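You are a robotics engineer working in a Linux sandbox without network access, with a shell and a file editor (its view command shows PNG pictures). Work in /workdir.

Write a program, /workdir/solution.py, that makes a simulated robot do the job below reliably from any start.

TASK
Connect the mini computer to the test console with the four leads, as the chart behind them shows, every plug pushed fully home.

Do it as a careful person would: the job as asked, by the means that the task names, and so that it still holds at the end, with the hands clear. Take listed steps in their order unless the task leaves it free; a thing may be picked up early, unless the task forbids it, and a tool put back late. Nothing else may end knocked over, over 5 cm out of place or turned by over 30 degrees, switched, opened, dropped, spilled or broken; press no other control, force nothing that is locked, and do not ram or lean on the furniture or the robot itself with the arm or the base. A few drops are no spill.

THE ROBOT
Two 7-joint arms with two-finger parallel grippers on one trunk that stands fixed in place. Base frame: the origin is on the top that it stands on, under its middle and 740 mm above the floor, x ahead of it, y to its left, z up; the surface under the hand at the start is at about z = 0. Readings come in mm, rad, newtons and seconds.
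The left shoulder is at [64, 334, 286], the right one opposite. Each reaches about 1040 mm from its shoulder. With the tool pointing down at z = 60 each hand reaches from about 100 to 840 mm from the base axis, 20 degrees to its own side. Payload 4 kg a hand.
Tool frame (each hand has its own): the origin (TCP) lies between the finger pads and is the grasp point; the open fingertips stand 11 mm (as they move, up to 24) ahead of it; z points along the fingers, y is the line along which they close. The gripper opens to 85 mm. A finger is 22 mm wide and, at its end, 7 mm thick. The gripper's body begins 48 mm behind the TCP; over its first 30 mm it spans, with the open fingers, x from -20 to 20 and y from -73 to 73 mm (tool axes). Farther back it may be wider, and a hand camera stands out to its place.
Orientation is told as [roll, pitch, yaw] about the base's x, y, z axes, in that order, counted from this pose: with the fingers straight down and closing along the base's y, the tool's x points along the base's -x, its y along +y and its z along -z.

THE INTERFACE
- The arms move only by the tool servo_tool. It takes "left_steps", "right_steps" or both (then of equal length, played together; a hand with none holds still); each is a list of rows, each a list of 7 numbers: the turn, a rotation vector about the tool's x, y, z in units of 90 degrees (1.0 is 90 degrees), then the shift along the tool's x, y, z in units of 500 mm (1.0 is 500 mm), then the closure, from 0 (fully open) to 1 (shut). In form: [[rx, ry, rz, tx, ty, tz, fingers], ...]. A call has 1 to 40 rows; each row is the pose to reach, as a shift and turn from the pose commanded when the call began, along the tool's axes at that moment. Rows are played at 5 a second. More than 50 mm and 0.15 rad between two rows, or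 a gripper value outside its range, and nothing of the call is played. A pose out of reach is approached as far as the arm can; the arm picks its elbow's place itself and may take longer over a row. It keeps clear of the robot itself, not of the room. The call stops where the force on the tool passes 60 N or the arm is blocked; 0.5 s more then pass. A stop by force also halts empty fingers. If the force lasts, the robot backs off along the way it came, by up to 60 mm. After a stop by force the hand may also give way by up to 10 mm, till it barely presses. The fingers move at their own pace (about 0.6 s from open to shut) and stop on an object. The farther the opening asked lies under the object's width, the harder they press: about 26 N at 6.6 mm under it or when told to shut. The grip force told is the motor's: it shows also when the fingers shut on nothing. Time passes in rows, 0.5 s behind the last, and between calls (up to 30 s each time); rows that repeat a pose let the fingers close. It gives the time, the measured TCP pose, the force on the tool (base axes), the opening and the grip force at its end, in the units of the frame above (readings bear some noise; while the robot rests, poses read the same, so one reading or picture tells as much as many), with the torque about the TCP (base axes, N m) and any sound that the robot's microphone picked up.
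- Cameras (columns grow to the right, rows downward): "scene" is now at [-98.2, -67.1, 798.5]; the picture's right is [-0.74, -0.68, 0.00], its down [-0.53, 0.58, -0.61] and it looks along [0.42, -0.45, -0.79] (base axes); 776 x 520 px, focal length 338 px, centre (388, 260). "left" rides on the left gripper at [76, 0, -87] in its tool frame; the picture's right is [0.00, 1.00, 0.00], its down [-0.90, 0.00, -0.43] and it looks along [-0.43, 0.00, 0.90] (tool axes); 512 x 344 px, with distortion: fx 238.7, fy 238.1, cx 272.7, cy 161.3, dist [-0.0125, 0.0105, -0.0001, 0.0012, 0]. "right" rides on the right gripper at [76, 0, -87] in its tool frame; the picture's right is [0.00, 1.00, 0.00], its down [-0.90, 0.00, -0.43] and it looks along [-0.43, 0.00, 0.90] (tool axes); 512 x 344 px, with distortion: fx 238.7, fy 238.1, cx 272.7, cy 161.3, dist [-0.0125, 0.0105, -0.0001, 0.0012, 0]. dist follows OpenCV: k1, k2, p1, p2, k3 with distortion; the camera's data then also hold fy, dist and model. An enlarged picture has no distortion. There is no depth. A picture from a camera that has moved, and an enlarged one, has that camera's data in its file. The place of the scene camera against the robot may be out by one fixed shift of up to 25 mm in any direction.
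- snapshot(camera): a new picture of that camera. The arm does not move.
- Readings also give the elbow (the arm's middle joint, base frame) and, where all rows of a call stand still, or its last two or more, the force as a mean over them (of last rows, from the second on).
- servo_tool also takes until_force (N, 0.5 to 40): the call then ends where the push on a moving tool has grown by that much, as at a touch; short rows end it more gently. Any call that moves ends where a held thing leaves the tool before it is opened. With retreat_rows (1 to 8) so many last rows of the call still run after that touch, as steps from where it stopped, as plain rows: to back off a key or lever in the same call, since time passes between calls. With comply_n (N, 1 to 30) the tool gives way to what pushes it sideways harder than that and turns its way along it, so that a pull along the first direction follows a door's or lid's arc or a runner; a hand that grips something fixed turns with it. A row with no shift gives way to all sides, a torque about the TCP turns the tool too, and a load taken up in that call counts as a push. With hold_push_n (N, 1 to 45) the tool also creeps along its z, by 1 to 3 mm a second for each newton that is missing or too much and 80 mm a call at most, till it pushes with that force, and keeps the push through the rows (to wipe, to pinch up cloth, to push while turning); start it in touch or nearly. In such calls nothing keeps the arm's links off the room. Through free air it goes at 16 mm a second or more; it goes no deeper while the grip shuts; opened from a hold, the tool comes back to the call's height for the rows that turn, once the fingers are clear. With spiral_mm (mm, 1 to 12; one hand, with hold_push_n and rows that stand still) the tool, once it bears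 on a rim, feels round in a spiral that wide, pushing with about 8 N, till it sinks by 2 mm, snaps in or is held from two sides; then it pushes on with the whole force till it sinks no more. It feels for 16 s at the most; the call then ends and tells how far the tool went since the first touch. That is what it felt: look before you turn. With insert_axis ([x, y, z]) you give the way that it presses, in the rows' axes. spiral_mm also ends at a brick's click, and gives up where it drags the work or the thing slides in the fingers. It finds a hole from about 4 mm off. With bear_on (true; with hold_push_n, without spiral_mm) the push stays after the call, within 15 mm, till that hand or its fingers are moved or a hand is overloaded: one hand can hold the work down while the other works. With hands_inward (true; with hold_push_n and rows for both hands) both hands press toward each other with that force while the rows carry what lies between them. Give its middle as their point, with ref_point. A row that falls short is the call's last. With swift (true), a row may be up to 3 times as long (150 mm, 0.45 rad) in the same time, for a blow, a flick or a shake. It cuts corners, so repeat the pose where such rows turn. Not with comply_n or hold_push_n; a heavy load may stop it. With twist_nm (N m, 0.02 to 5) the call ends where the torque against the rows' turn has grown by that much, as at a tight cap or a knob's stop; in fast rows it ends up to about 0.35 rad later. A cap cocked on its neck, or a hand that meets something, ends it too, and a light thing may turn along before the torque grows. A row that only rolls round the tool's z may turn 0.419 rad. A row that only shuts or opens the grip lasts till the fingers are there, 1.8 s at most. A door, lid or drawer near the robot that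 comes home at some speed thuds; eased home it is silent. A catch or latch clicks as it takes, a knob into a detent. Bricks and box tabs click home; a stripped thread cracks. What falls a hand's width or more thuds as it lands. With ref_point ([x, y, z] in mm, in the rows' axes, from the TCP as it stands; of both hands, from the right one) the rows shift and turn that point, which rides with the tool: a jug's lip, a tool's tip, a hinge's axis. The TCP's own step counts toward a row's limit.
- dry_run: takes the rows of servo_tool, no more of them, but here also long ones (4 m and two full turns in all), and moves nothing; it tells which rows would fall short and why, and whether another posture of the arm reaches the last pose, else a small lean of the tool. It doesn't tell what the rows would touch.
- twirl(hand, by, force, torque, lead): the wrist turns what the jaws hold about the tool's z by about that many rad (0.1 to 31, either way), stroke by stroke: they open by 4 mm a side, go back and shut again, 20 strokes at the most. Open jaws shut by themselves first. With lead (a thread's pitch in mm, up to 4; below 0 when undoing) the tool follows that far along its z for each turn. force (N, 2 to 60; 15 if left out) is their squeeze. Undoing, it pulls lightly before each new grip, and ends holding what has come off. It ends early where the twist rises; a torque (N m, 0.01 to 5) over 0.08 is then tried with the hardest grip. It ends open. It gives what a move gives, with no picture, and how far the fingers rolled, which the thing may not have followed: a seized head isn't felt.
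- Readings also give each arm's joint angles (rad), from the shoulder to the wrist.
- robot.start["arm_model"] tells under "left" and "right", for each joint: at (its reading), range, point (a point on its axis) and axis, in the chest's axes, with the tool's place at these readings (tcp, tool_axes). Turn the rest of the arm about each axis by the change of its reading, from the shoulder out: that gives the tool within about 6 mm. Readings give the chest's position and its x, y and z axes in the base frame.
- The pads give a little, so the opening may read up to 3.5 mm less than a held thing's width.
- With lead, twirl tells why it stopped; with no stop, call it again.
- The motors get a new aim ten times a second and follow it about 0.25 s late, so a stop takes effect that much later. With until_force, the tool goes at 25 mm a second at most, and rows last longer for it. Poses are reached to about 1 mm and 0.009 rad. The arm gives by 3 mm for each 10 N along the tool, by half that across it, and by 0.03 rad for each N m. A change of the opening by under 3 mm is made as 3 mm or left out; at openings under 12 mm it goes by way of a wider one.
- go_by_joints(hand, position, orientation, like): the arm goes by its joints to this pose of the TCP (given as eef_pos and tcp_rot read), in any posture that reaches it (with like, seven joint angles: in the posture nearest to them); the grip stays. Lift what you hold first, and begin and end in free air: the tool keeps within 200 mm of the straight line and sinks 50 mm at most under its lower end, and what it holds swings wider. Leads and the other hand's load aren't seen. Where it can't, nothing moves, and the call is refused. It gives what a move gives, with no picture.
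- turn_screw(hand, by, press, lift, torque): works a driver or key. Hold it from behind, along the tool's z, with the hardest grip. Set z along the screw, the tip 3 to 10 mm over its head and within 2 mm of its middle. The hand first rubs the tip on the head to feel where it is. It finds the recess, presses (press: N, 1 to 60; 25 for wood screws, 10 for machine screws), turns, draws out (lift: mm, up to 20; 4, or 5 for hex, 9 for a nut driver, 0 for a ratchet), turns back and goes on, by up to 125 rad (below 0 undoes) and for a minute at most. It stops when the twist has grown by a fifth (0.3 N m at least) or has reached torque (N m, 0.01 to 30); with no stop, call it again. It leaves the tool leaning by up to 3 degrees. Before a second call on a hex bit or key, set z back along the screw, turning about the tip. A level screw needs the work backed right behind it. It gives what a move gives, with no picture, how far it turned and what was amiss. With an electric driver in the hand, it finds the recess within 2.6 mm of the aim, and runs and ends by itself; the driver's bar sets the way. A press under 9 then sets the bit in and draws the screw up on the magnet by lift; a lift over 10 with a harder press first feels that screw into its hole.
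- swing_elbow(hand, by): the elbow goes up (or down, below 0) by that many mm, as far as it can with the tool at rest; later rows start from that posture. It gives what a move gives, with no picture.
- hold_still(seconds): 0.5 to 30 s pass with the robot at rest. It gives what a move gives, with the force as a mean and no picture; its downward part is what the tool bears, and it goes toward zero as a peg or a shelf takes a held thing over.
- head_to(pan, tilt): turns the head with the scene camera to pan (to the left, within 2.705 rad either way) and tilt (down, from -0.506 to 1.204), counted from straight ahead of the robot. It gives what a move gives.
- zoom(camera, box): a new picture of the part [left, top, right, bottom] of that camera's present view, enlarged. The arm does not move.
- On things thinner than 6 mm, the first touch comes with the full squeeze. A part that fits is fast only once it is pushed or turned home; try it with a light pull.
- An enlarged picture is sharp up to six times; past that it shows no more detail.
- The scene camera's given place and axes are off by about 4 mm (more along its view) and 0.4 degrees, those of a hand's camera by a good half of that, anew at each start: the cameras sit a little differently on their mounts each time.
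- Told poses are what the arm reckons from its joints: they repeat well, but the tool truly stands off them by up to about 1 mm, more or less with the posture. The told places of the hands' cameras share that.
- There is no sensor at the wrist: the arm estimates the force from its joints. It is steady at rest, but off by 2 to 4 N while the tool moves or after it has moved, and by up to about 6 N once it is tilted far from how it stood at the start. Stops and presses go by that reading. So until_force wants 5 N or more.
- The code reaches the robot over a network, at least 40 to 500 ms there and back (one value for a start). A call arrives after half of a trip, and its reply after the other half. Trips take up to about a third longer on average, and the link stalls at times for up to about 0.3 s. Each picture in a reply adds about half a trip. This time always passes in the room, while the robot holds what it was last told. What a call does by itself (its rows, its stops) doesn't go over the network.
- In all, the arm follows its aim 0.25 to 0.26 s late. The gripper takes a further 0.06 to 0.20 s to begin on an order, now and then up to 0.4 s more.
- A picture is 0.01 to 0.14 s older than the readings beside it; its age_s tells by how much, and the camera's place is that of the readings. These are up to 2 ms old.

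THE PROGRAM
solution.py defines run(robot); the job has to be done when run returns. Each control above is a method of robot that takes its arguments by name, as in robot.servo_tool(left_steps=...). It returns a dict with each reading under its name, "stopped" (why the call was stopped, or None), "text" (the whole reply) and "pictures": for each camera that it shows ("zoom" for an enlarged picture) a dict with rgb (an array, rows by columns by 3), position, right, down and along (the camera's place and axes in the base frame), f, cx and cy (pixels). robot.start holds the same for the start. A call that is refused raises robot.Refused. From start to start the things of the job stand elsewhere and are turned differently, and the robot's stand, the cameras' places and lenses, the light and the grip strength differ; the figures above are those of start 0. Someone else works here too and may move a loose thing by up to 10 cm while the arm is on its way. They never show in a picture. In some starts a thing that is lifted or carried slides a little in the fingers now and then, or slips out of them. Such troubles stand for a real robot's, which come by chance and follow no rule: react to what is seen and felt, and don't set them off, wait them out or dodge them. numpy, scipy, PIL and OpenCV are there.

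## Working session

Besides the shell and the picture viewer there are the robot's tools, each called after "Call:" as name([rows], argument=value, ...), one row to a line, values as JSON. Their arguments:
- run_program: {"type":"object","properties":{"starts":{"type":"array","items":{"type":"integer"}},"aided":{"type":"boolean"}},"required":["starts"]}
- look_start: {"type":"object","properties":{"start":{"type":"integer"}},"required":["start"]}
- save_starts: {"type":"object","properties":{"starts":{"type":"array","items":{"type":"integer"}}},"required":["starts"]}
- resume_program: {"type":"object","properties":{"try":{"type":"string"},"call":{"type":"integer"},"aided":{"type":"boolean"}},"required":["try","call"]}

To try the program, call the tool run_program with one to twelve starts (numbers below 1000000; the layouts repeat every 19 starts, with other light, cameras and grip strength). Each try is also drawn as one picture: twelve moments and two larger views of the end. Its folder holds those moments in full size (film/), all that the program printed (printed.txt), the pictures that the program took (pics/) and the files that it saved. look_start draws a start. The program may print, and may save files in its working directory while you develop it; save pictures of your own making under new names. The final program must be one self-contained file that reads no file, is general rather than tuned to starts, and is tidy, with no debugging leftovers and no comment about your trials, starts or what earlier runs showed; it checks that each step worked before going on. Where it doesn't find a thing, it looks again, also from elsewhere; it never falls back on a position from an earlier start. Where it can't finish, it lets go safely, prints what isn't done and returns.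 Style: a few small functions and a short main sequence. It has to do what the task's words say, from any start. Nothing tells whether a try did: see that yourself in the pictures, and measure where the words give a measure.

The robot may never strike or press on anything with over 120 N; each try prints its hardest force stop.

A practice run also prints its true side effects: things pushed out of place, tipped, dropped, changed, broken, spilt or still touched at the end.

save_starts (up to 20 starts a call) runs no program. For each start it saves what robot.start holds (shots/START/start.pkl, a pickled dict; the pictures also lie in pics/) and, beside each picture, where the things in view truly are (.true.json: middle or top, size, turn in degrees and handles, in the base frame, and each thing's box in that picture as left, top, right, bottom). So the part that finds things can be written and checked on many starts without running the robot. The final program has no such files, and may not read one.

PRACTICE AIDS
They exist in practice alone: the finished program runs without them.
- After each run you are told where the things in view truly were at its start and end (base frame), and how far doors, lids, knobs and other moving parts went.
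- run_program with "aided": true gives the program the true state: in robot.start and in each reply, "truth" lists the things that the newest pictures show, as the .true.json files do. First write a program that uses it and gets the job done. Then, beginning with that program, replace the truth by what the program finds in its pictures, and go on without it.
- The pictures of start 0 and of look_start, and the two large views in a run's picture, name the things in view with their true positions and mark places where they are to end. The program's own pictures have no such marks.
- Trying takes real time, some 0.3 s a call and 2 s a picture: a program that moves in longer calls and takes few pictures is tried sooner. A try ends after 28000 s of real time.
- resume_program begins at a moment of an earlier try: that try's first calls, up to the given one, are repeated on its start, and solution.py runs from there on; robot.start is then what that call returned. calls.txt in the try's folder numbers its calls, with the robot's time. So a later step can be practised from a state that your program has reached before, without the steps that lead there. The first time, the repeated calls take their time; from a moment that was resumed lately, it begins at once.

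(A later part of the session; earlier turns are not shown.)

Call:
run_program(starts=[209,210,211,212,213,214,215,216,217,218,219,220])

```text
start 209: the program ran to its end; ended at 620 s after 305 calls; force stops 0; side effects: none; picture: runs/037_start209/film.png
truly, at the start (base frame, mm): black power lead middle [312.0, -459.0, 3.0]; black plug middle [195.0, -327.0, 6.0], turned 40.0 degrees; black plug middle [424.0, -596.0, 6.0], turned -140.0 degrees; red video lead middle [237.0, -544.0, 3.0]; red plug middle [115.0, -417.0, 6.0], turned 43.0 degrees; red plug middle [355.0, -676.0, 6.0], turned -137.0 degrees; white usb lead middle [379.0, -409.0, 3.0]; white plug middle [251.0, -289.0, 5.0], turned 46.0 degrees; white plug middle [503.0, -536.0, 5.0], turned -134.0 degrees; blue network lead middle [264.0, -499.0, 3.0]; blue plug middle [136.0, -374.0, 6.0], turned 45.0 degrees; blue plug middle [387.0, -628.0, 6.0], turned -135.0 degrees; teal staff t-shirt middle [350.0, 19.0, 56.0], its own corners (two of the hem, then the upper outer ends) [[269.0, -25.0, 6.0], [316.0, -4.0, 5.0], [323.0, -91.0, 19.0], [337.0, -64.0, 5.0]], the middle of its top edge [374.0, 48.0, 100.0], 10% lying open; white washing tub middle [350.0, 21.0, 40.0], turned -45.0 degrees
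truly, at the end (base frame, mm): black power lead middle [291.0, -379.0, 24.0]; black plug middle [277.0, -246.0, 36.0], turned -45.0 degrees; black plug middle [426.0, -396.0, 36.0], turned -46.0 degrees; red video lead middle [316.0, -405.0, 28.0]; red plug middle [301.0, -271.0, 37.0], turned -45.0 degrees; red plug middle [451.0, -420.0, 36.0], turned -46.0 degrees; white usb lead middle [366.0, -454.0, 20.0]; white plug middle [351.0, -321.0, 36.0], turned -45.0 degrees; white plug middle [500.0, -470.0, 36.0], turned -46.0 degrees; blue network lead middle [358.0, -463.0, 22.0]; blue plug middle [377.0, -344.0, 36.0], turned -45.0 degrees; blue plug middle [477.0, -444.0, 36.0], turned -45.0 degrees; teal staff t-shirt middle [350.0, 19.0, 56.0], its own corners (two of the hem, then the upper outer ends) [[269.0, -25.0, 6.0], [316.0, -4.0, 5.0], [323.0, -91.0, 19.0], [337.0, -64.0, 5.0]], the middle of its top edge [374.0, 48.0, 100.0], 10% lying open; white washing tub middle [350.0, 21.0, 40.0], turned -45.0 degrees; test console middle [528.0, -393.0, 56.0], turned -45.0 degrees; mini computer middle [379.0, -243.0, 30.0], turned -45.0 degrees
All four leads are plugged in.

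start 210: the program ran to its end; ended at 454 s after 243 calls; force stops 0; side effects: none; picture: runs/037_start210/film.png
truly, at the start (base frame, mm): black power lead middle [378.0, -514.0, 3.0]; black plug middle [250.0, -392.0, 6.0], turned 45.0 degrees; black plug middle [500.0, -642.0, 6.0], turned -135.0 degrees; red video lead middle [313.0, -596.0, 3.0]; red plug middle [434.0, -725.0, 6.0], turned -136.0 degrees; white usb lead middle [428.0, -468.0, 3.0]; white plug middle [314.0, -333.0, 5.0], turned 39.0 degrees; white plug middle [536.0, -608.0, 5.0], turned -141.0 degrees; blue network lead middle [352.0, -541.0, 3.0]; blue plug middle [225.0, -416.0, 6.0], turned 44.0 degrees; blue plug middle [474.0, -671.0, 6.0], turned -136.0 degrees; teal staff t-shirt middle [421.0, -51.0, 56.0], its own corners (two of the hem, then the upper outer ends) [[339.0, -96.0, 6.0], [386.0, -75.0, 5.0], [394.0, -162.0, 19.0], [407.0, -134.0, 5.0]], the middle of its top edge [445.0, -23.0, 100.0], 10% lying open; test console middle [598.0, -464.0, 56.0], turned -45.0 degrees; mini computer middle [448.0, -314.0, 30.0], turned -45.0 degrees; white washing tub middle [421.0, -50.0, 40.0], turned -45.0 degrees
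truly, at the end (base frame, mm): black power lead middle [362.0, -450.0, 23.0]; black plug middle [347.0, -316.0, 36.0], turned -45.0 degrees; black plug middle [497.0, -466.0, 36.0], turned -46.0 degrees; red video lead middle [386.0, -475.0, 26.0]; red plug middle [371.0, -341.0, 36.0], turned -45.0 degrees; red plug middle [521.0, -491.0, 36.0], turned -46.0 degrees; white usb lead middle [436.0, -524.0, 21.0]; white plug middle [421.0, -391.0, 36.0], turned -45.0 degrees; white plug middle [571.0, -541.0, 36.0], turned -47.0 degrees; blue network lead middle [428.0, -533.0, 21.0]; blue plug middle [447.0, -414.0, 36.0], turned -45.0 degrees; blue plug middle [548.0, -515.0, 36.0], turned -45.0 degrees; teal staff t-shirt middle [421.0, -51.0, 56.0], its own corners (two of the hem, then the upper outer ends) [[339.0, -96.0, 6.0], [386.0, -75.0, 5.0], [394.0, -162.0, 19.0], [407.0, -134.0, 5.0]], the middle of its top edge [445.0, -23.0, 100.0], 10% lying open; white washing tub middle [421.0, -50.0, 40.0], turned -45.0 degrees; test console middle [599.0, -463.0, 56.0], turned -45.0 degrees; mini computer middle [449.0, -313.0, 30.0], turned -45.0 degrees
All four leads are plugged in.

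start 211: the program ran to its end; ended at 610 s after 269 calls; force stops 0; side effects: none; picture: runs/037_start211/film.png
truly, at the start (base frame, mm): black power lead middle [403.0, -490.0, 3.0]; black plug middle [264.0, -381.0, 6.0], turned 51.0 degrees; black plug middle [537.0, -605.0, 6.0], turned -129.0 degrees; red video lead middle [315.0, -609.0, 3.0]; red plug middle [187.0, -488.0, 6.0], turned 45.0 degrees; red plug middle [438.0, -736.0, 6.0], turned -135.0 degrees; white usb lead middle [443.0, -461.0, 3.0]; white plug middle [313.0, -341.0, 5.0], turned 46.0 degrees; white plug middle [567.0, -586.0, 5.0], turned -134.0 degrees; blue network lead middle [346.0, -564.0, 3.0]; blue plug middle [229.0, -429.0, 6.0], turned 40.0 degrees; blue plug middle [458.0, -703.0, 6.0], turned -140.0 degrees; teal staff t-shirt middle [421.0, -51.0, 56.0], its own corners (two of the hem, then the upper outer ends) [[339.0, -96.0, 6.0], [386.0, -75.0, 5.0], [394.0, -162.0, 19.0], [407.0, -134.0, 5.0]], the middle of its top edge [445.0, -23.0, 100.0], 10% lying open; white washing tub middle [421.0, -50.0, 40.0], turned -45.0 degrees; mini computer middle [448.0, -314.0, 30.0], turned -45.0 degrees
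truly, at the end (base frame, mm): black power lead middle [363.0, -450.0, 21.0]; black plug middle [347.0, -317.0, 36.0], turned -45.0 degrees; black plug middle [497.0, -466.0, 36.0], turned -45.0 degrees; red video lead middle [387.0, -476.0, 27.0]; red plug middle [372.0, -342.0, 36.0], turned -45.0 degrees; red plug middle [522.0, -491.0, 36.0], turned -45.0 degrees; white usb lead middle [438.0, -525.0, 20.0]; white plug middle [421.0, -391.0, 36.0], turned -44.0 degrees; white plug middle [571.0, -541.0, 36.0], turned -45.0 degrees; blue network lead middle [428.0, -533.0, 20.0]; blue plug middle [447.0, -414.0, 36.0], turned -45.0 degrees; blue plug middle [548.0, -515.0, 36.0], turned -45.0 degrees; teal staff t-shirt middle [421.0, -51.0, 56.0], its own corners (two of the hem, then the upper outer ends) [[339.0, -96.0, 6.0], [386.0, -75.0, 5.0], [394.0, -162.0, 19.0], [407.0, -134.0, 5.0]], the middle of its top edge [445.0, -23.0, 100.0], 10% lying open; white washing tub middle [421.0, -50.0, 40.0], turned -45.0 degrees; mini computer middle [449.0, -314.0, 30.0], turned -45.0 degrees; test console middle [599.0, -463.0, 56.0], turned -45.0 degrees
All four leads are plugged in.

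start 212: the program ran to its end; ended at 500 s after 263 calls; force stops 0; side effects: none; picture: runs/037_start212/film.png
truly, at the start (base frame, mm): black power lead middle [343.0, -478.0, 3.0]; black plug middle [218.0, -353.0, 6.0], turned 44.0 degrees; black plug middle [462.0, -608.0, 6.0], turned -136.0 degrees; red video lead middle [270.0, -568.0, 3.0]; red plug middle [138.0, -452.0, 6.0], turned 48.0 degrees; red plug middle [398.0, -690.0, 6.0], turned -132.0 degrees; white usb lead middle [387.0, -457.0, 3.0]; white plug middle [256.0, -339.0, 5.0], turned 47.0 degrees; white plug middle [513.0, -581.0, 5.0], turned -133.0 degrees; blue network lead middle [297.0, -523.0, 3.0]; blue plug middle [172.0, -396.0, 6.0], turned 43.0 degrees; blue plug middle [417.0, -655.0, 6.0], turned -137.0 degrees; teal staff t-shirt middle [385.0, -16.0, 56.0], its own corners (two of the hem, then the upper outer ends) [[304.0, -60.0, 6.0], [351.0, -39.0, 5.0], [359.0, -127.0, 19.0], [372.0, -99.0, 5.0]], the middle of its top edge [410.0, 13.0, 100.0], 10% lying open; white washing tub middle [385.0, -15.0, 40.0], turned -45.0 degrees; mini computer middle [413.0, -279.0, 30.0], turned -45.0 degrees
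truly, at the end (base frame, mm): black power lead middle [326.0, -414.0, 23.0]; black plug middle [311.0, -281.0, 36.0], turned -44.0 degrees; black plug middle [461.0, -431.0, 36.0], turned -46.0 degrees; red video lead middle [351.0, -440.0, 28.0]; red plug middle [336.0, -306.0, 37.0], turned -45.0 degrees; red plug middle [486.0, -456.0, 36.0], turned -45.0 degrees; white usb lead middle [402.0, -489.0, 20.0]; white plug middle [385.0, -355.0, 36.0], turned -45.0 degrees; white plug middle [536.0, -505.0, 36.0], turned -45.0 degrees; blue network lead middle [392.0, -497.0, 21.0]; blue plug middle [411.0, -378.0, 36.0], turned -47.0 degrees; blue plug middle [512.0, -479.0, 36.0], turned -45.0 degrees; teal staff t-shirt middle [385.0, -16.0, 56.0], its own corners (two of the hem, then the upper outer ends) [[304.0, -60.0, 6.0], [351.0, -39.0, 5.0], [359.0, -127.0, 19.0], [372.0, -99.0, 5.0]], the middle of its top edge [410.0, 13.0, 100.0], 10% lying open; white washing tub middle [385.0, -15.0, 40.0], turned -45.0 degrees; test console middle [564.0, -428.0, 56.0], turned -45.0 degrees; mini computer middle [413.0, -278.0, 30.0], turned -45.0 degrees
All four leads are plugged in.

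start 213: the program ran to its end; ended at 672 s after 289 calls; force stops 0; side effects: none; picture: runs/037_start213/film.png
truly, at the start (base frame, mm): black power lead middle [268.0, -574.0, 4.0]; black plug middle [142.0, -463.0, 6.0], turned 29.0 degrees; black plug middle [430.0, -632.0, 6.0], turned -105.0 degrees; red video lead middle [250.0, -610.0, 3.0]; red plug middle [120.0, -491.0, 6.0], turned 46.0 degrees; red plug middle [375.0, -735.0, 6.0], turned -134.0 degrees; white usb lead middle [355.0, -461.0, 3.0]; white plug middle [224.0, -343.0, 5.0], turned 47.0 degrees; white plug middle [481.0, -585.0, 5.0], turned -133.0 degrees; blue network lead middle [292.0, -558.0, 3.0]; blue plug middle [171.0, -426.0, 6.0], turned 44.0 degrees; blue plug middle [405.0, -698.0, 6.0], turned -137.0 degrees; teal staff t-shirt middle [350.0, -51.0, 56.0], its own corners (two of the hem, then the upper outer ends) [[269.0, -96.0, 6.0], [316.0, -75.0, 5.0], [323.0, -162.0, 19.0], [337.0, -134.0, 5.0]], the middle of its top edge [374.0, -23.0, 100.0], 10% lying open; white washing tub middle [350.0, -50.0, 40.0], turned -45.0 degrees
truly, at the end (base frame, mm): black power lead middle [291.0, -447.0, 23.0]; black plug middle [272.0, -312.0, 36.0], turned -45.0 degrees; black plug middle [426.0, -466.0, 36.0], turned -45.0 degrees; red video lead middle [315.0, -472.0, 27.0]; red plug middle [297.0, -337.0, 36.0], turned -45.0 degrees; red plug middle [451.0, -491.0, 36.0], turned -45.0 degrees; white usb lead middle [366.0, -521.0, 20.0]; white plug middle [346.0, -387.0, 36.0], turned -45.0 degrees; white plug middle [500.0, -541.0, 36.0], turned -45.0 degrees; blue network lead middle [356.0, -531.0, 21.0]; blue plug middle [372.0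, -410.0, 36.0], turned -45.0 degrees; blue plug middle [477.0, -515.0, 36.0], turned -45.0 degrees; teal staff t-shirt middle [350.0, -51.0, 56.0], its own corners (two of the hem, then the upper outer ends) [[269.0, -96.0, 6.0], [316.0, -75.0, 5.0], [323.0, -162.0, 19.0], [337.0, -134.0, 5.0]], the middle of its top edge [374.0, -23.0, 100.0], 10% lying open; white washing tub middle [350.0, -50.0, 40.0], turned -45.0 degrees; test console middle [528.0, -463.0, 56.0], turned -45.0 degrees; mini computer middle [374.0, -310.0, 30.0], turned -45.0 degrees
All four leads are plugged in.

start 214: the program ran to its end; ended at 503 s after 252 calls; force stops 0; side effects: none; picture: runs/037_start214/film.png
truly, at the start (base frame, mm): black power lead middle [371.0, -539.0, 3.0]; black plug middle [239.0, -422.0, 6.0], turned 47.0 degrees; black plug middle [499.0, -661.0, 6.0], turned -133.0 degrees; red video lead middle [305.0, -606.0, 3.0]; red plug middle [430.0, -731.0, 6.0], turned -134.0 degrees; white usb lead middle [430.0, -486.0, 3.0]; white plug middle [304.0, -362.0, 5.0], turned 44.0 degrees; white plug middle [551.0, -615.0, 5.0], turned -136.0 degrees; blue network lead middle [341.0, -569.0, 3.0]; blue plug middle [471.0, -691.0, 6.0], turned -132.0 degrees; teal staff t-shirt middle [421.0, -51.0, 56.0], its own corners (two of the hem, then the upper outer ends) [[339.0, -96.0, 6.0], [386.0, -75.0, 5.0], [394.0, -162.0, 19.0], [407.0, -134.0, 5.0]], the middle of its top edge [445.0, -23.0, 100.0], 10% lying open; test console middle [590.0, -477.0, 56.0], turned -47.0 degrees; white washing tub middle [421.0, -50.0, 40.0], turned -45.0 degrees; mini computer middle [440.0, -334.0, 30.0], turned -46.0 degrees
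truly, at the end (base frame, mm): black power lead middle [367.0, -456.0, 23.0]; black plug middle [354.0, -323.0, 36.0], turned -45.0 degrees; black plug middle [501.0, -470.0, 36.0], turned -46.0 degrees; red video lead middle [391.0, -481.0, 28.0]; red plug middle [378.0, -348.0, 36.0], turned -45.0 degrees; red plug middle [526.0, -496.0, 36.0], turned -45.0 degrees; white usb lead middle [442.0, -530.0, 20.0]; white plug middle [428.0, -397.0, 36.0], turned -45.0 degrees; white plug middle [575.0, -545.0, 36.0], turned -45.0 degrees; blue network lead middle [433.0, -539.0, 22.0]; blue plug middle [454.0, -421.0, 36.0], turned -45.0 degrees; blue plug middle [552.0, -519.0, 36.0], turned -45.0 degrees; teal staff t-shirt middle [421.0, -51.0, 56.0], its own corners (two of the hem, then the upper outer ends) [[339.0, -96.0, 6.0], [386.0, -75.0, 5.0], [394.0, -162.0, 19.0], [407.0, -134.0, 5.0]], the middle of its top edge [445.0, -23.0, 100.0], 10% lying open; white washing tub middle [421.0, -50.0, 40.0], turned -45.0 degrees; test console middle [603.0, -468.0, 56.0], turned -45.0 degrees; mini computer middle [456.0, -320.0, 30.0], turned -45.0 degrees
All four leads are plugged in.

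start 215: the program ran to its end; ended at 686 s after 309 calls; force stops 0; side effects: none; picture: runs/037_start215/film.png
truly, at the start (base frame, mm): black power lead middle [300.0, -536.0, 3.0]; black plug middle [166.0, -422.0, 6.0], turned 48.0 degrees; black plug middle [431.0, -656.0, 6.0], turned -132.0 degrees; red video lead middle [242.0, -603.0, 3.0]; red plug middle [120.0, -476.0, 6.0], turned 43.0 degrees; red plug middle [359.0, -736.0, 6.0], turned -137.0 degrees; white usb lead middle [347.0, -475.0, 3.0]; white plug middle [212.0, -361.0, 5.0], turned 49.0 degrees; white plug middle [477.0, -594.0, 5.0], turned -131.0 degrees; blue network lead middle [276.0, -578.0, 3.0]; blue plug middle [146.0, -455.0, 6.0], turned 45.0 degrees; blue plug middle [401.0, -705.0, 6.0], turned -134.0 degrees; teal staff t-shirt middle [350.0, -51.0, 56.0], its own corners (two of the hem, then the upper outer ends) [[269.0, -96.0, 6.0], [316.0, -75.0, 5.0], [323.0, -162.0, 19.0], [337.0, -134.0, 5.0]], the middle of its top edge [374.0, -23.0, 100.0], 10% lying open; white washing tub middle [350.0, -50.0, 40.0], turned -45.0 degrees
truly, at the end (base frame, mm): black power lead middle [291.0, -449.0, 23.0]; black plug middle [275.0, -315.0, 36.0], turned -44.0 degrees; black plug middle [426.0, -466.0, 36.0], turned -46.0 degrees; red video lead middle [315.0, -475.0, 27.0]; red plug middle [299.0, -340.0, 37.0], turned -45.0 degrees; red plug middle [450.0, -491.0, 35.0], turned -46.0 degrees; white usb lead middle [366.0, -523.0, 20.0]; white plug middle [349.0, -389.0, 36.0], turned -45.0 degrees; white plug middle [500.0, -541.0, 36.0], turned -46.0 degrees; blue network lead middle [357.0, -532.0, 20.0]; blue plug middle [375.0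, -413.0, 36.0], turned -45.0 degrees; blue plug middle [477.0, -515.0, 36.0], turned -45.0 degrees; teal staff t-shirt middle [350.0, -51.0, 56.0], its own corners (two of the hem, then the upper outer ends) [[269.0, -96.0, 6.0], [316.0, -75.0, 5.0], [323.0, -162.0, 19.0], [337.0, -134.0, 5.0]], the middle of its top edge [374.0, -23.0, 100.0], 10% lying open; white washing tub middle [350.0, -50.0, 40.0], turned -45.0 degrees; test console middle [528.0, -463.0, 56.0], turned -45.0 degrees; mini computer middle [377.0, -312.0, 30.0], turned -45.0 degrees
white lead, computer: the plug does not go in
All four leads are plugged in.

start 216: the program ran to its end; ended at 602 s after 281 calls; force stops 0; side effects: none; picture: runs/037_start216/film.png
truly, at the start (base frame, mm): black power lead middle [319.0, -529.0, 3.0]; black plug middle [444.0, -655.0, 6.0], turned -134.0 degrees; red video lead middle [250.0, -597.0, 3.0]; red plug middle [377.0, -720.0, 6.0], turned -133.0 degrees; white usb lead middle [358.0, -468.0, 3.0]; white plug middle [239.0, -337.0, 5.0], turned 41.0 degrees; white plug middle [471.0, -603.0, 5.0], turned -139.0 degrees; blue network lead middle [270.0, -548.0, 3.0]; blue plug middle [390.0, -680.0, 6.0], turned -136.0 degrees; teal staff t-shirt middle [350.0, -51.0, 56.0], its own corners (two of the hem, then the upper outer ends) [[269.0, -96.0, 6.0], [316.0, -75.0, 5.0], [323.0, -162.0, 19.0], [337.0, -134.0, 5.0]], the middle of its top edge [374.0, -23.0, 100.0], 10% lying open; test console middle [518.0, -474.0, 56.0], turned -50.0 degrees; white washing tub middle [350.0, -50.0, 40.0], turned -45.0 degrees; mini computer middle [378.0, -314.0, 30.0], turned -45.0 degrees
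truly, at the end (base frame, mm): black power lead middle [291.0, -448.0, 23.0]; black plug middle [274.0, -314.0, 36.0], turned -44.0 degrees; black plug middle [426.0, -467.0, 36.0], turned -48.0 degrees; red video lead middle [313.0, -473.0, 26.0]; red plug middle [299.0, -339.0, 36.0], turned -45.0 degrees; red plug middle [449.0, -493.0, 36.0], turned -48.0 degrees; white usb lead middle [363.0, -523.0, 20.0]; white plug middle [348.0, -389.0, 36.0], turned -45.0 degrees; white plug middle [497.0, -544.0, 36.0], turned -48.0 degrees; blue network lead middle [354.0, -532.0, 21.0]; blue plug middle [374.0, -412.0, 36.0], turned -45.0 degrees; blue plug middle [475.0, -517.0, 36.0], turned -47.0 degrees; teal staff t-shirt middle [350.0, -51.0, 56.0], its own corners (two of the hem, then the upper outer ends) [[269.0, -96.0, 6.0], [316.0, -75.0, 5.0], [323.0, -162.0, 19.0], [337.0, -134.0, 5.0]], the middle of its top edge [374.0, -23.0, 100.0], 10% lying open; white washing tub middle [350.0, -50.0, 40.0], turned -45.0 degrees; test console middle [528.0, -468.0, 56.0], turned -47.0 degrees; mini computer middle [376.0, -311.0, 30.0], turned -45.0 degrees
All four leads are plugged in.

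start 217: the program ran to its end; ended at 474 s after 263 calls; force stops 0; side effects: none; picture: runs/037_start217/film.png
truly, at the start (base frame, mm): black power lead middle [284.0, -540.0, 3.0]; black plug middle [148.0, -427.0, 6.0], turned 49.0 degrees; black plug middle [416.0, -658.0, 6.0], turned -131.0 degrees; red video lead middle [244.0, -614.0, 3.0]; red plug middle [110.0, -500.0, 6.0], turned 49.0 degrees; red plug middle [374.0, -734.0, 6.0], turned -131.0 degrees; white usb lead middle [354.0, -459.0, 3.0]; white plug middle [218.0, -347.0, 5.0], turned 49.0 degrees; white plug middle [485.0, -577.0, 5.0], turned -131.0 degrees; blue network lead middle [264.0, -569.0, 3.0]; blue plug middle [128.0, -452.0, 6.0], turned 48.0 degrees; blue plug middle [394.0, -691.0, 6.0], turned -132.0 degrees; teal staff t-shirt middle [350.0, -51.0, 56.0], its own corners (two of the hem, then the upper outer ends) [[269.0, -96.0, 6.0], [316.0, -75.0, 5.0], [323.0, -162.0, 19.0], [337.0, -134.0, 5.0]], the middle of its top edge [374.0, -23.0, 100.0], 10% lying open; white washing tub middle [350.0, -50.0, 40.0], turned -45.0 degrees; mini computer middle [378.0, -314.0, 30.0], turned -45.0 degrees
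truly, at the end (base frame, mm): black power lead middle [292.0, -450.0, 24.0]; black plug middle [276.0, -316.0, 36.0], turned -45.0 degrees; black plug middle [427.0, -467.0, 36.0], turned -46.0 degrees; red video lead middle [316.0, -475.0, 28.0]; red plug middle [301.0, -341.0, 36.0], turned -45.0 degrees; red plug middle [452.0, -492.0, 36.0], turned -46.0 degrees; white usb lead middle [366.0, -524.0, 20.0]; white plug middle [350.0, -391.0, 36.0], turned -45.0 degrees; white plug middle [501.0, -542.0, 36.0], turned -47.0 degrees; blue network lead middle [358.0, -533.0, 21.0]; blue plug middle [376.0, -414.0, 36.0], turned -45.0 degrees; blue plug middle [478.0, -516.0, 36.0], turned -45.0 degrees; teal staff t-shirt middle [350.0, -51.0, 56.0], its own corners (two of the hem, then the upper outer ends) [[269.0, -96.0, 6.0], [316.0, -75.0, 5.0], [323.0, -162.0, 19.0], [337.0, -134.0, 5.0]], the middle of its top edge [374.0, -23.0, 100.0], 10% lying open; white washing tub middle [350.0, -50.0, 40.0], turned -45.0 degrees; test console middle [529.0, -464.0, 56.0], turned -45.0 degrees; mini computer middle [378.0, -313.0, 30.0], turned -45.0 degrees
All four leads are plugged in.

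start 218: the program ran to its end; ended at 488 s after 255 calls; force stops 0; side effects: none; picture: runs/037_start218/film.png
truly, at the start (base frame, mm): black power lead middle [398.0, -503.0, 3.0]; black plug middle [264.0, -389.0, 6.0], turned 49.0 degrees; black plug middle [529.0, -622.0, 6.0], turned -131.0 degrees; red video lead middle [313.0, -593.0, 3.0]; red plug middle [428.0, -727.0, 6.0], turned -138.0 degrees; white usb lead middle [431.0, -471.0, 3.0]; white plug middle [293.0, -360.0, 5.0], turned 50.0 degrees; white plug middle [564.0, -587.0, 5.0], turned -130.0 degrees; blue network lead middle [348.0, -562.0, 3.0]; blue plug middle [227.0, -431.0, 6.0], turned 42.0 degrees; blue plug middle [465.0, -698.0, 6.0], turned -138.0 degrees; test console middle [588.0, -468.0, 56.0], turned -48.0 degrees; teal staff t-shirt middle [421.0, -51.0, 56.0], its own corners (two of the hem, then the upper outer ends) [[339.0, -96.0, 6.0], [386.0, -75.0, 5.0], [394.0, -162.0, 19.0], [407.0, -134.0, 5.0]], the middle of its top edge [445.0, -23.0, 100.0], 10% lying open; white washing tub middle [421.0, -50.0, 40.0], turned -45.0 degrees; mini computer middle [448.0, -314.0, 30.0], turned -45.0 degrees
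truly, at the end (base frame, mm): black power lead middle [361.0, -449.0, 23.0]; black plug middle [347.0, -316.0, 36.0], turned -45.0 degrees; black plug middle [496.0, -465.0, 36.0], turned -46.0 degrees; red video lead middle [386.0, -475.0, 28.0]; red plug middle [372.0, -341.0, 36.0], turned -45.0 degrees; red plug middle [520.0, -490.0, 36.0], turned -45.0 degrees; white usb lead middle [437.0, -524.0, 20.0]; white plug middle [421.0, -391.0, 36.0], turned -45.0 degrees; white plug middle [570.0, -540.0, 36.0], turned -45.0 degrees; blue network lead middle [428.0, -533.0, 21.0]; blue plug middle [447.0, -414.0, 36.0], turned -45.0 degrees; blue plug middle [547.0, -514.0, 36.0], turned -45.0 degrees; teal staff t-shirt middle [421.0, -51.0, 56.0], its own corners (two of the hem, then the upper outer ends) [[339.0, -96.0, 6.0], [386.0, -75.0, 5.0], [394.0, -162.0, 19.0], [407.0, -134.0, 5.0]], the middle of its top edge [445.0, -23.0, 100.0], 10% lying open; white washing tub middle [421.0, -50.0, 40.0], turned -45.0 degrees; test console middle [598.0, -462.0, 56.0], turned -45.0 degrees; mini computer middle [449.0, -313.0, 30.0], turned -45.0 degrees
All four leads are plugged in.

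start 219: the program ran to its end; ended at 516 s after 284 calls; force stops 0; side effects: none; picture: runs/037_start219/film.png
truly, at the start (base frame, mm): black power lead middle [381.0, -507.0, 3.0]; black plug middle [251.0, -387.0, 6.0], turned 46.0 degrees; black plug middle [506.0, -632.0, 6.0], turned -134.0 degrees; red video lead middle [292.0, -606.0, 3.0]; red plug middle [412.0, -735.0, 6.0], turned -136.0 degrees; white usb lead middle [413.0, -477.0, 3.0]; white plug middle [279.0, -362.0, 5.0], turned 48.0 degrees; white plug middle [541.0, -597.0, 5.0], turned -132.0 degrees; blue network lead middle [348.0, -555.0, 3.0]; blue plug middle [217.0, -433.0, 6.0], turned 46.0 degrees; blue plug middle [474.0, -681.0, 6.0], turned -134.0 degrees; teal staff t-shirt middle [421.0, -51.0, 56.0], its own corners (two of the hem, then the upper outer ends) [[339.0, -96.0, 6.0], [386.0, -75.0, 5.0], [394.0, -162.0, 19.0], [407.0, -134.0, 5.0]], the middle of its top edge [445.0, -23.0, 100.0], 10% lying open; test console middle [598.0, -464.0, 56.0], turned -45.0 degrees; mini computer middle [448.0, -314.0, 30.0], turned -45.0 degrees; white washing tub middle [421.0, -50.0, 40.0], turned -45.0 degrees
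truly, at the end (base frame, mm): black power lead middle [363.0, -452.0, 23.0]; black plug middle [350.0, -319.0, 36.0], turned -44.0 degrees; black plug middle [497.0, -466.0, 36.0], turned -46.0 degrees; red video lead middle [387.0, -477.0, 28.0]; red plug middle [374.0, -344.0, 36.0], turned -45.0 degrees; red plug middle [521.0, -491.0, 36.0], turned -45.0 degrees; white usb lead middle [438.0, -527.0, 20.0]; white plug middle [424.0, -394.0, 36.0], turned -45.0 degrees; white plug middle [571.0, -541.0, 36.0], turned -45.0 degrees; blue network lead middle [429.0, -535.0, 22.0]; blue plug middle [450.0, -417.0, 36.0], turned -45.0 degrees; blue plug middle [548.0, -515.0, 36.0], turned -45.0 degrees; teal staff t-shirt middle [421.0, -51.0, 56.0], its own corners (two of the hem, then the upper outer ends) [[339.0, -96.0, 6.0], [386.0, -75.0, 5.0], [394.0, -162.0, 19.0], [407.0, -134.0, 5.0]], the middle of its top edge [445.0, -23.0, 100.0], 10% lying open; white washing tub middle [421.0, -50.0, 40.0], turned -45.0 degrees; test console middle [599.0, -463.0, 56.0], turned -45.0 degrees; mini computer middle [452.0, -316.0, 30.0], turned -45.0 degrees
black lead, computer: the computer is not where it was
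All four leads are plugged in.

start 220: the program ran to its end; ended at 510 s after 270 calls; force stops 0; side effects: none; picture: runs/037_start220/film.png
truly, at the start (base frame, mm): black power lead middle [410.0, -509.0, 3.0]; black plug middle [273.0, -397.0, 6.0], turned 50.0 degrees; black plug middle [542.0, -627.0, 6.0], turned -130.0 degrees; red video lead middle [308.0, -622.0, 3.0]; red plug middle [184.0, -497.0, 6.0], turned 44.0 degrees; red plug middle [428.0, -752.0, 6.0], turned -136.0 degrees; white usb lead middle [435.0, -488.0, 3.0]; white plug middle [298.0, -377.0, 5.0], turned 50.0 degrees; white plug middle [568.0, -604.0, 5.0], turned -130.0 degrees; blue network lead middle [334.0, -550.0, 3.0]; blue plug middle [189.0, -445.0, 6.0], turned 53.0 degrees; blue plug middle [475.0, -659.0, 6.0], turned -127.0 degrees; teal staff t-shirt middle [421.0, -51.0, 56.0], its own corners (two of the hem, then the upper outer ends) [[339.0, -96.0, 6.0], [386.0, -75.0, 5.0], [394.0, -162.0, 19.0], [407.0, -134.0, 5.0]], the middle of its top edge [445.0, -23.0, 100.0], 10% lying open; white washing tub middle [421.0, -50.0, 40.0], turned -45.0 degrees; test console middle [598.0, -464.0, 56.0], turned -45.0 degrees; mini computer middle [448.0, -314.0, 30.0], turned -45.0 degrees
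truly, at the end (base frame, mm): black power lead middle [362.0, -448.0, 23.0]; black plug middle [345.0, -314.0, 36.0], turned -45.0 degrees; black plug middle [497.0, -466.0, 36.0], turned -46.0 degrees; red video lead middle [386.0, -473.0, 28.0]; red plug middle [369.0, -339.0, 36.0], turned -45.0 degrees; red plug middle [521.0, -491.0, 36.0], turned -45.0 degrees; white usb lead middle [437.0, -523.0, 21.0]; white plug middle [419.0, -389.0, 36.0], turned -44.0 degrees; white plug middle [571.0, -541.0, 36.0], turned -45.0 degrees; blue network lead middle [427.0, -532.0, 21.0]; blue plug middle [445.0, -412.0, 36.0], turned -45.0 degrees; blue plug middle [548.0, -515.0, 36.0], turned -45.0 degrees; teal staff t-shirt middle [421.0, -51.0, 56.0], its own corners (two of the hem, then the upper outer ends) [[339.0, -96.0, 6.0], [386.0, -75.0, 5.0], [394.0, -162.0, 19.0], [407.0, -134.0, 5.0]], the middle of its top edge [445.0, -23.0, 100.0], 10% lying open; white washing tub middle [421.0, -50.0, 40.0], turned -45.0 degrees; test console middle [599.0, -463.0, 56.0], turned -45.0 degrees; mini computer middle [447.0, -311.0, 30.0], turned -45.0 degrees
All four leads are plugged in.
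```

Call:
run_program(starts=[221,222,223,224,225,226,227])

```text
start 221: the program ran to its end; ended at 505 s after 264 calls; force stops 0; side effects: none; picture: runs/038_start221/film.png
truly, at the start (base frame, mm): black power lead middle [350.0, -487.0, 4.0]; black plug middle [194.0, -405.0, 6.0], turned 61.0 degrees; black plug middle [496.0, -588.0, 6.0], turned -129.0 degrees; red video lead middle [245.0, -610.0, 3.0]; red plug middle [118.0, -488.0, 6.0], turned 45.0 degrees; red plug middle [368.0, -737.0, 6.0], turned -135.0 degrees; white usb lead middle [352.0, -510.0, 3.0]; white plug middle [236.0, -383.0, 5.0], turned 47.0 degrees; white plug middle [470.0, -638.0, 5.0], turned -128.0 degrees; blue network lead middle [282.0, -547.0, 3.0]; blue plug middle [157.0, -420.0, 6.0], turned 44.0 degrees; blue plug middle [403.0, -679.0, 6.0], turned -136.0 degrees; teal staff t-shirt middle [350.0, -51.0, 56.0], its own corners (two of the hem, then the upper outer ends) [[269.0, -96.0, 6.0], [316.0, -75.0, 5.0], [323.0, -162.0, 19.0], [337.0, -134.0, 5.0]], the middle of its top edge [374.0, -23.0, 100.0], 10% lying open; white washing tub middle [350.0, -50.0, 40.0], turned -45.0 degrees; mini computer middle [378.0, -314.0, 30.0], turned -45.0 degrees
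truly, at the end (base frame, mm): black power lead middle [312.0, -456.0, 23.0]; black plug middle [277.0, -317.0, 36.0], turned 141.0 degrees; black plug middle [426.0, -467.0, 36.0], turned -44.0 degrees; red video lead middle [316.0, -475.0, 26.0]; red plug middle [301.0, -341.0, 36.0], turned -45.0 degrees; red plug middle [451.0, -491.0, 36.0], turned -45.0 degrees; white usb lead middle [365.0, -507.0, 20.0]; white plug middle [350.0, -390.0, 36.0], turned -46.0 degrees; white plug middle [500.0, -541.0, 36.0], turned -46.0 degrees; blue network lead middle [358.0, -533.0, 20.0]; blue plug middle [376.0, -414.0, 36.0], turned -45.0 degrees; blue plug middle [477.0, -515.0, 36.0], turned -45.0 degrees; teal staff t-shirt middle [350.0, -51.0, 56.0], its own corners (two of the hem, then the upper outer ends) [[269.0, -96.0, 6.0], [316.0, -75.0, 5.0], [323.0, -162.0, 19.0], [337.0, -134.0, 5.0]], the middle of its top edge [374.0, -23.0, 100.0], 10% lying open; white washing tub middle [350.0, -50.0, 40.0], turned -45.0 degrees; test console middle [528.0, -463.0, 56.0], turned -45.0 degrees; mini computer middle [378.0, -313.0, 30.0], turned -45.0 degrees
All four leads are plugged in.

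start 222: the program ran to its end; ended at 505 s after 252 calls; force stops 0; side effects: none; picture: runs/038_start222/film.png
truly, at the start (base frame, mm): black power lead middle [283.0, -542.0, 3.0]; black plug middle [164.0, -412.0, 6.0], turned 41.0 degrees; black plug middle [396.0, -678.0, 6.0], turned -139.0 degrees; red video lead middle [229.0, -599.0, 3.0]; red plug middle [104.0, -475.0, 6.0], turned 44.0 degrees; red plug middle [350.0, -728.0, 6.0], turned -136.0 degrees; white usb lead middle [348.0, -499.0, 3.0]; white plug middle [215.0, -384.0, 5.0], turned 48.0 degrees; white plug middle [477.0, -620.0, 5.0], turned -132.0 degrees; blue network lead middle [267.0, -575.0, 3.0]; blue plug middle [144.0, -445.0, 6.0], turned 42.0 degrees; blue plug middle [385.0, -709.0, 6.0], turned -138.0 degrees; teal staff t-shirt middle [350.0, -51.0, 56.0], its own corners (two of the hem, then the upper outer ends) [[269.0, -96.0, 6.0], [316.0, -75.0, 5.0], [323.0, -162.0, 19.0], [337.0, -134.0, 5.0]], the middle of its top edge [374.0, -23.0, 100.0], 10% lying open; white washing tub middle [350.0, -50.0, 40.0], turned -45.0 degrees
truly, at the end (base frame, mm): black power lead middle [289.0, -449.0, 23.0]; black plug middle [276.0, -316.0, 36.0], turned -45.0 degrees; black plug middle [424.0, -464.0, 36.0], turned -46.0 degrees; red video lead middle [314.0, -475.0, 28.0]; red plug middle [301.0, -341.0, 36.0], turned -45.0 degrees; red plug middle [448.0, -490.0, 35.0], turned -46.0 degrees; white usb lead middle [363.0, -524.0, 21.0]; white plug middle [350.0, -391.0, 36.0], turned -45.0 degrees; white plug middle [497.0, -539.0, 36.0], turned -48.0 degrees; blue network lead middle [355.0, -532.0, 22.0]; blue plug middle [377.0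, -414.0, 36.0], turned -45.0 degrees; blue plug middle [474.0, -513.0, 36.0], turned -46.0 degrees; teal staff t-shirt middle [350.0, -51.0, 56.0], its own corners (two of the hem, then the upper outer ends) [[269.0, -96.0, 6.0], [316.0, -75.0, 5.0], [323.0, -162.0, 19.0], [337.0, -134.0, 5.0]], the middle of its top edge [374.0, -23.0, 100.0], 10% lying open; white washing tub middle [350.0, -50.0, 40.0], turned -45.0 degrees; test console middle [526.0, -462.0, 56.0], turned -45.0 degrees; mini computer middle [378.0, -313.0, 30.0], turned -45.0 degrees
All four leads are plugged in.

start 223: the program ran to its end; ended at 509 s after 267 calls; force stops 0; side effects: none; picture: runs/038_start223/film.png
truly, at the start (base frame, mm): black power lead middle [387.0, -535.0, 3.0]; black plug middle [266.0, -407.0, 6.0], turned 42.0 degrees; black plug middle [504.0, -669.0, 6.0], turned -138.0 degrees; red video lead middle [318.0, -599.0, 3.0]; red plug middle [195.0, -473.0, 6.0], turned 43.0 degrees; red plug middle [437.0, -730.0, 6.0], turned -137.0 degrees; white usb lead middle [430.0, -498.0, 3.0]; white plug middle [313.0, -366.0, 5.0], turned 40.0 degrees; white plug middle [542.0, -635.0, 5.0], turned -140.0 degrees; blue network lead middle [341.0, -551.0, 3.0]; blue plug middle [212.0, -427.0, 6.0], turned 45.0 degrees; blue plug middle [465.0, -680.0, 6.0], turned -135.0 degrees; teal staff t-shirt middle [421.0, -51.0, 56.0], its own corners (two of the hem, then the upper outer ends) [[339.0, -96.0, 6.0], [386.0, -75.0, 5.0], [394.0, -162.0, 19.0], [407.0, -134.0, 5.0]], the middle of its top edge [445.0, -23.0, 100.0], 10% lying open; white washing tub middle [421.0, -50.0, 40.0], turned -45.0 degrees; mini computer middle [448.0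, -314.0, 30.0], turned -45.0 degrees; test console middle [586.0, -477.0, 56.0], turned -50.0 degrees
truly, at the end (base frame, mm): black power lead middle [361.0, -450.0, 24.0]; black plug middle [347.0, -316.0, 36.0], turned -45.0 degrees; black plug middle [497.0, -468.0, 36.0], turned -48.0 degrees; red video lead middle [385.0, -476.0, 29.0]; red plug middle [372.0, -341.0, 36.0], turned -45.0 degrees; red plug middle [520.0, -494.0, 36.0], turned -48.0 degrees; white usb lead middle [434.0, -525.0, 21.0]; white plug middle [421.0, -391.0, 36.0], turned -45.0 degrees; white plug middle [568.0, -545.0, 36.0], turned -48.0 degrees; blue network lead middle [425.0, -533.0, 23.0]; blue plug middle [447.0, -414.0, 36.0], turned -45.0 degrees; blue plug middle [545.0, -518.0, 36.0], turned -48.0 degrees; teal staff t-shirt middle [421.0, -51.0, 56.0], its own corners (two of the hem, then the upper outer ends) [[339.0, -96.0, 6.0], [386.0, -75.0, 5.0], [394.0, -162.0, 19.0], [407.0, -134.0, 5.0]], the middle of its top edge [445.0, -23.0, 100.0], 10% lying open; white washing tub middle [421.0, -50.0, 40.0], turned -45.0 degrees; test console middle [599.0, -469.0, 56.0], turned -48.0 degrees; mini computer middle [449.0, -313.0, 30.0], turned -45.0 degrees
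black lead, console: the lead is not in the fingers
All four leads are plugged in.

start 224: the program ran to its end; ended at 510 s after 280 calls; force stops 0; side effects: none; picture: runs/038_start224/film.png
truly, at the start (base frame, mm): black power lead middle [303.0, -527.0, 3.0]; black plug middle [160.0, -423.0, 6.0], turned 53.0 degrees; black plug middle [441.0, -638.0, 6.0], turned -127.0 degrees; red video lead middle [216.0, -599.0, 3.0]; red plug middle [92.0, -474.0, 6.0], turned 44.0 degrees; red plug middle [336.0, -729.0, 6.0], turned -136.0 degrees; white usb lead middle [345.0, -473.0, 3.0]; white plug middle [220.0, -349.0, 5.0], turned 44.0 degrees; white plug middle [464.0, -603.0, 5.0], turned -136.0 degrees; blue network lead middle [268.0, -563.0, 3.0]; blue plug middle [132.0, -448.0, 6.0], turned 49.0 degrees; blue plug middle [399.0, -684.0, 6.0], turned -131.0 degrees; teal staff t-shirt middle [350.0, -51.0, 56.0], its own corners (two of the hem, then the upper outer ends) [[269.0, -96.0, 6.0], [316.0, -75.0, 5.0], [323.0, -162.0, 19.0], [337.0, -134.0, 5.0]], the middle of its top edge [374.0, -23.0, 100.0], 10% lying open; white washing tub middle [350.0, -50.0, 40.0], turned -45.0 degrees
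truly, at the end (base frame, mm): black power lead middle [293.0, -450.0, 23.0]; black plug middle [276.0, -316.0, 36.0], turned -45.0 degrees; black plug middle [427.0, -468.0, 36.0], turned -45.0 degrees; red video lead middle [317.0, -475.0, 27.0]; red plug middle [301.0, -341.0, 36.0], turned -45.0 degrees; red plug middle [452.0, -492.0, 36.0], turned -45.0 degrees; white usb lead middle [368.0, -525.0, 20.0]; white plug middle [351.0, -391.0, 36.0], turned -45.0 degrees; white plug middle [502.0, -542.0, 36.0], turned -45.0 degrees; blue network lead middle [358.0, -533.0, 21.0]; blue plug middle [377.0, -414.0, 36.0], turned -45.0 degrees; blue plug middle [478.0, -516.0, 36.0], turned -45.0 degrees; teal staff t-shirt middle [350.0, -51.0, 56.0], its own corners (two of the hem, then the upper outer ends) [[269.0, -96.0, 6.0], [316.0, -75.0, 5.0], [323.0, -162.0, 19.0], [337.0, -134.0, 5.0]], the middle of its top edge [374.0, -23.0, 100.0], 10% lying open; white washing tub middle [350.0, -50.0, 40.0], turned -45.0 degrees; test console middle [529.0, -464.0, 56.0], turned -45.0 degrees; mini computer middle [378.0, -313.0, 30.0], turned -45.0 degrees
white lead, computer: the hand was stopped on its way
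All four leads are plugged in.

start 225: the program ran to its end; ended at 522 s after 262 calls; force stops 0; side effects: none; picture: runs/038_start225/film.png
truly, at the start (base frame, mm): black power lead middle [355.0, -465.0, 3.0]; black plug middle [215.0, -356.0, 6.0], turned 51.0 degrees; black plug middle [490.0, -579.0, 6.0], turned -129.0 degrees; red video lead middle [280.0, -581.0, 3.0]; red plug middle [392.0, -718.0, 6.0], turned -140.0 degrees; white usb lead middle [416.0, -423.0, 3.0]; white plug middle [282.0, -307.0, 5.0], turned 48.0 degrees; white plug middle [544.0, -544.0, 5.0], turned -132.0 degrees; blue network lead middle [330.0, -525.0, 3.0]; blue plug middle [455.0, -652.0, 6.0], turned -134.0 degrees; teal staff t-shirt middle [385.0, -16.0, 56.0], its own corners (two of the hem, then the upper outer ends) [[304.0, -60.0, 6.0], [351.0, -39.0, 5.0], [359.0, -127.0, 19.0], [372.0, -99.0, 5.0]], the middle of its top edge [410.0, 13.0, 100.0], 10% lying open; test console middle [563.0, -429.0, 56.0], turned -45.0 degrees; white washing tub middle [385.0, -15.0, 40.0], turned -45.0 degrees; mini computer middle [413.0, -279.0, 30.0], turned -45.0 degrees
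truly, at the end (base frame, mm): black power lead middle [327.0, -413.0, 22.0]; black plug middle [312.0, -281.0, 36.0], turned -45.0 degrees; black plug middle [461.0, -431.0, 36.0], turned -46.0 degrees; red video lead middle [351.0, -439.0, 26.0]; red plug middle [336.0, -306.0, 36.0], turned -45.0 degrees; red plug middle [486.0, -456.0, 36.0], turned -46.0 degrees; white usb lead middle [403.0, -488.0, 19.0]; white plug middle [386.0, -355.0, 36.0], turned -45.0 degrees; white plug middle [536.0, -505.0, 36.0], turned -45.0 degrees; blue network lead middle [393.0, -498.0, 20.0]; blue plug middle [412.0, -379.0, 36.0], turned -45.0 degrees; blue plug middle [512.0, -479.0, 36.0], turned -45.0 degrees; teal staff t-shirt middle [385.0, -16.0, 56.0], its own corners (two of the hem, then the upper outer ends) [[304.0, -60.0, 6.0], [351.0, -39.0, 5.0], [359.0, -127.0, 19.0], [372.0, -99.0, 5.0]], the middle of its top edge [410.0, 13.0, 100.0], 10% lying open; white washing tub middle [385.0, -15.0, 40.0], turned -45.0 degrees; test console middle [564.0, -428.0, 56.0], turned -45.0 degrees; mini computer middle [414.0, -278.0, 30.0], turned -45.0 degrees
All four leads are plugged in.

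start 226: the program ran to its end; ended at 573 s after 256 calls; force stops 0; side effects: none; picture: runs/038_start226/film.png
truly, at the start (base frame, mm): black power lead middle [399.0, -517.0, 3.0]; black plug middle [273.0, -392.0, 6.0], turned 44.0 degrees; black plug middle [519.0, -646.0, 6.0], turned -136.0 degrees; red video lead middle [307.0, -612.0, 3.0]; red plug middle [426.0, -742.0, 6.0], turned -136.0 degrees; white usb lead middle [455.0, -461.0, 3.0]; white plug middle [333.0, -334.0, 5.0], turned 43.0 degrees; white plug middle [572.0, -593.0, 5.0], turned -137.0 degrees; blue network lead middle [341.0, -551.0, 3.0]; blue plug middle [211.0, -428.0, 6.0], turned 45.0 degrees; blue plug middle [465.0, -679.0, 6.0], turned -135.0 degrees; teal staff t-shirt middle [421.0, -51.0, 56.0], its own corners (two of the hem, then the upper outer ends) [[339.0, -96.0, 6.0], [386.0, -75.0, 5.0], [394.0, -162.0, 19.0], [407.0, -134.0, 5.0]], the middle of its top edge [445.0, -23.0, 100.0], 10% lying open; test console middle [598.0, -464.0, 56.0], turned -45.0 degrees; white washing tub middle [421.0, -50.0, 40.0], turned -45.0 degrees; mini computer middle [448.0, -314.0, 30.0], turned -45.0 degrees
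truly, at the end (base frame, mm): black power lead middle [362.0, -450.0, 23.0]; black plug middle [347.0, -316.0, 36.0], turned -45.0 degrees; black plug middle [497.0, -466.0, 36.0], turned -46.0 degrees; red video lead middle [386.0, -475.0, 28.0]; red plug middle [371.0, -341.0, 36.0], turned -45.0 degrees; red plug middle [522.0, -491.0, 36.0], turned -45.0 degrees; white usb lead middle [437.0, -524.0, 20.0]; white plug middle [421.0, -391.0, 36.0], turned -45.0 degrees; white plug middle [571.0, -541.0, 36.0], turned -46.0 degrees; blue network lead middle [428.0, -533.0, 21.0]; blue plug middle [447.0, -414.0, 36.0], turned -45.0 degrees; blue plug middle [548.0, -515.0, 36.0], turned -45.0 degrees; teal staff t-shirt middle [421.0, -51.0, 56.0], its own corners (two of the hem, then the upper outer ends) [[339.0, -96.0, 6.0], [386.0, -75.0, 5.0], [394.0, -162.0, 19.0], [407.0, -134.0, 5.0]], the middle of its top edge [445.0, -23.0, 100.0], 10% lying open; white washing tub middle [421.0, -50.0, 40.0], turned -45.0 degrees; mini computer middle [449.0, -313.0, 30.0], turned -45.0 degrees; test console middle [599.0, -463.0, 56.0], turned -45.0 degrees
All four leads are plugged in.

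start 227: the program ran to its end; ended at 457 s after 255 calls; force stops 0; side effects: none; picture: runs/038_start227/film.png
truly, at the start (base frame, mm): black power lead middle [385.0, -519.0, 3.0]; black plug middle [264.0, -390.0, 6.0], turned 42.0 degrees; black plug middle [501.0, -653.0, 6.0], turned -138.0 degrees; red video lead middle [306.0, -605.0, 3.0]; red plug middle [169.0, -493.0, 6.0], turned 49.0 degrees; red plug middle [438.0, -722.0, 6.0], turned -130.0 degrees; white usb lead middle [428.0, -477.0, 3.0]; white plug middle [288.0, -369.0, 5.0], turned 51.0 degrees; white plug middle [562.0, -591.0, 5.0], turned -129.0 degrees; blue network lead middle [359.0, -554.0, 3.0]; blue plug middle [228.0, -431.0, 6.0], turned 46.0 degrees; blue plug middle [484.0, -680.0, 6.0], turned -134.0 degrees; teal staff t-shirt middle [421.0, -51.0, 56.0], its own corners (two of the hem, then the upper outer ends) [[339.0, -96.0, 6.0], [386.0, -75.0, 5.0], [394.0, -162.0, 19.0], [407.0, -134.0, 5.0]], the middle of its top edge [445.0, -23.0, 100.0], 10% lying open; white washing tub middle [421.0, -50.0, 40.0], turned -45.0 degrees; test console middle [591.0, -474.0, 56.0], turned -49.0 degrees; mini computer middle [448.0, -314.0, 30.0], turned -45.0 degrees
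truly, at the end (base frame, mm): black power lead middle [365.0, -451.0, 25.0]; black plug middle [347.0, -316.0, 36.0], turned -45.0 degrees; black plug middle [501.0, -471.0, 36.0], turned -46.0 degrees; red video lead middle [390.0, -476.0, 29.0]; red plug middle [371.0, -341.0, 36.0], turned -45.0 degrees; red plug middle [526.0, -495.0, 36.0], turned -45.0 degrees; white usb lead middle [440.0, -525.0, 22.0]; white plug middle [421.0, -391.0, 36.0], turned -45.0 degrees; white plug middle [575.0, -545.0, 36.0], turned -45.0 degrees; blue network lead middle [431.0, -535.0, 23.0]; blue plug middle [447.0, -414.0, 36.0], turned -45.0 degrees; blue plug middle [552.0, -519.0, 36.0], turned -45.0 degrees; teal staff t-shirt middle [421.0, -51.0, 56.0], its own corners (two of the hem, then the upper outer ends) [[339.0, -96.0, 6.0], [386.0, -75.0, 5.0], [394.0, -162.0, 19.0], [407.0, -134.0, 5.0]], the middle of its top edge [445.0, -23.0, 100.0], 10% lying open; white washing tub middle [421.0, -50.0, 40.0], turned -45.0 degrees; test console middle [603.0, -468.0, 56.0], turned -45.0 degrees; mini computer middle [449.0, -313.0, 30.0], turned -45.0 degrees
All four leads are plugged in.
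```

```bash
cd /workdir && cat dev/zp.py; ls runs/037_start215/pics | head -80 | tr '\n' ' '; echo; head -5 runs/037_start215/calls.txt | cut -c1-200
```

```text
import sys, glob, cv2, numpy as np
# zp.py run out cols scale lo hi : montage of a plain run's zoom pictures
run, out, cols, sc, lo, hi = sys.argv[1], sys.argv[2], int(sys.argv[3]), float(sys.argv[4]), int(sys.argv[5]), int(sys.argv[6])
fs = sorted((int(f.split('/')[-1].split('_')[0]), f) for f in glob.glob(f'runs/{run}/pics/*_zoom.png'))
ims = []
for n, f in fs:
    if lo <= n <= hi:
        im = cv2.resize(cv2.imread(f), None, fx=sc, fy=sc, interpolation=cv2.INTER_AREA)
        im = np.ascontiguousarray(im[::-1, ::-1]); cv2.putText(im, str(n), (4, 16), 0, 0.55, (0, 0, 255), 2); ims.append(im)
while len(ims) % cols: ims.append(np.zeros_like(ims[0]))
cv2.imwrite(out, np.vstack([np.hstack(ims[k:k + cols]) for k in range(0, len(ims), cols)]))
print(len(ims))
000_left.json 000_left.png 000_right.json 000_right.png 000_scene.json 000_scene.png 002_zoom.json 002_zoom.png 003_zoom.json 003_zoom.png 006_zoom.json 006_zoom.png 007_zoom.json 007_zoom.png 009_zoom.json 009_zoom.png 012_zoom.json 012_zoom.png 014_zoom.json 014_zoom.png 017_zoom.json 017_zoom.png 019_zoom.json 019_zoom.png 022_zoom.json 022_zoom.png 023_zoom.json 023_zoom.png 025_zoom.json 025_zoom.png 026_zoom.json 026_zoom.png 029_zoom.json 029_zoom.png 031_zoom.json 031_zoom.png 033_zoom.json 033_zoom.png 036_zoom.json 036_zoom.png 038_zoom.json 038_zoom.png 041_zoom.json 041_zoom.png 042_zoom.json 042_zoom.png 055_zoom.json 055_zoom.png 056_zoom.json 056_zoom.png 068_zoom.json 068_zoom.png 070_zoom.json 070_zoom.png 071_zoom.json 071_zoom.png 072_zoom.json 072_zoom.png 076_zoom.json 076_zoom.png 087_zoom.json 087_zoom.png 100_zoom.json 100_zoom.png 101_zoom.json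 101_zoom.png 102_zoom.json 102_zoom.png 103_zoom.json 103_zoom.png 107_zoom.json 107_zoom.png 117_zoom.json 117_zoom.png 134_zoom.json 134_zoom.png 150_zoom.json 150_zoom.png 169_zoom.json 169_zoom.png 
1 2.3 s servo_tool
2 2.6 s zoom
3 3.0 s zoom
4 5.6 s servo_tool
5 5.9 s zoom
```

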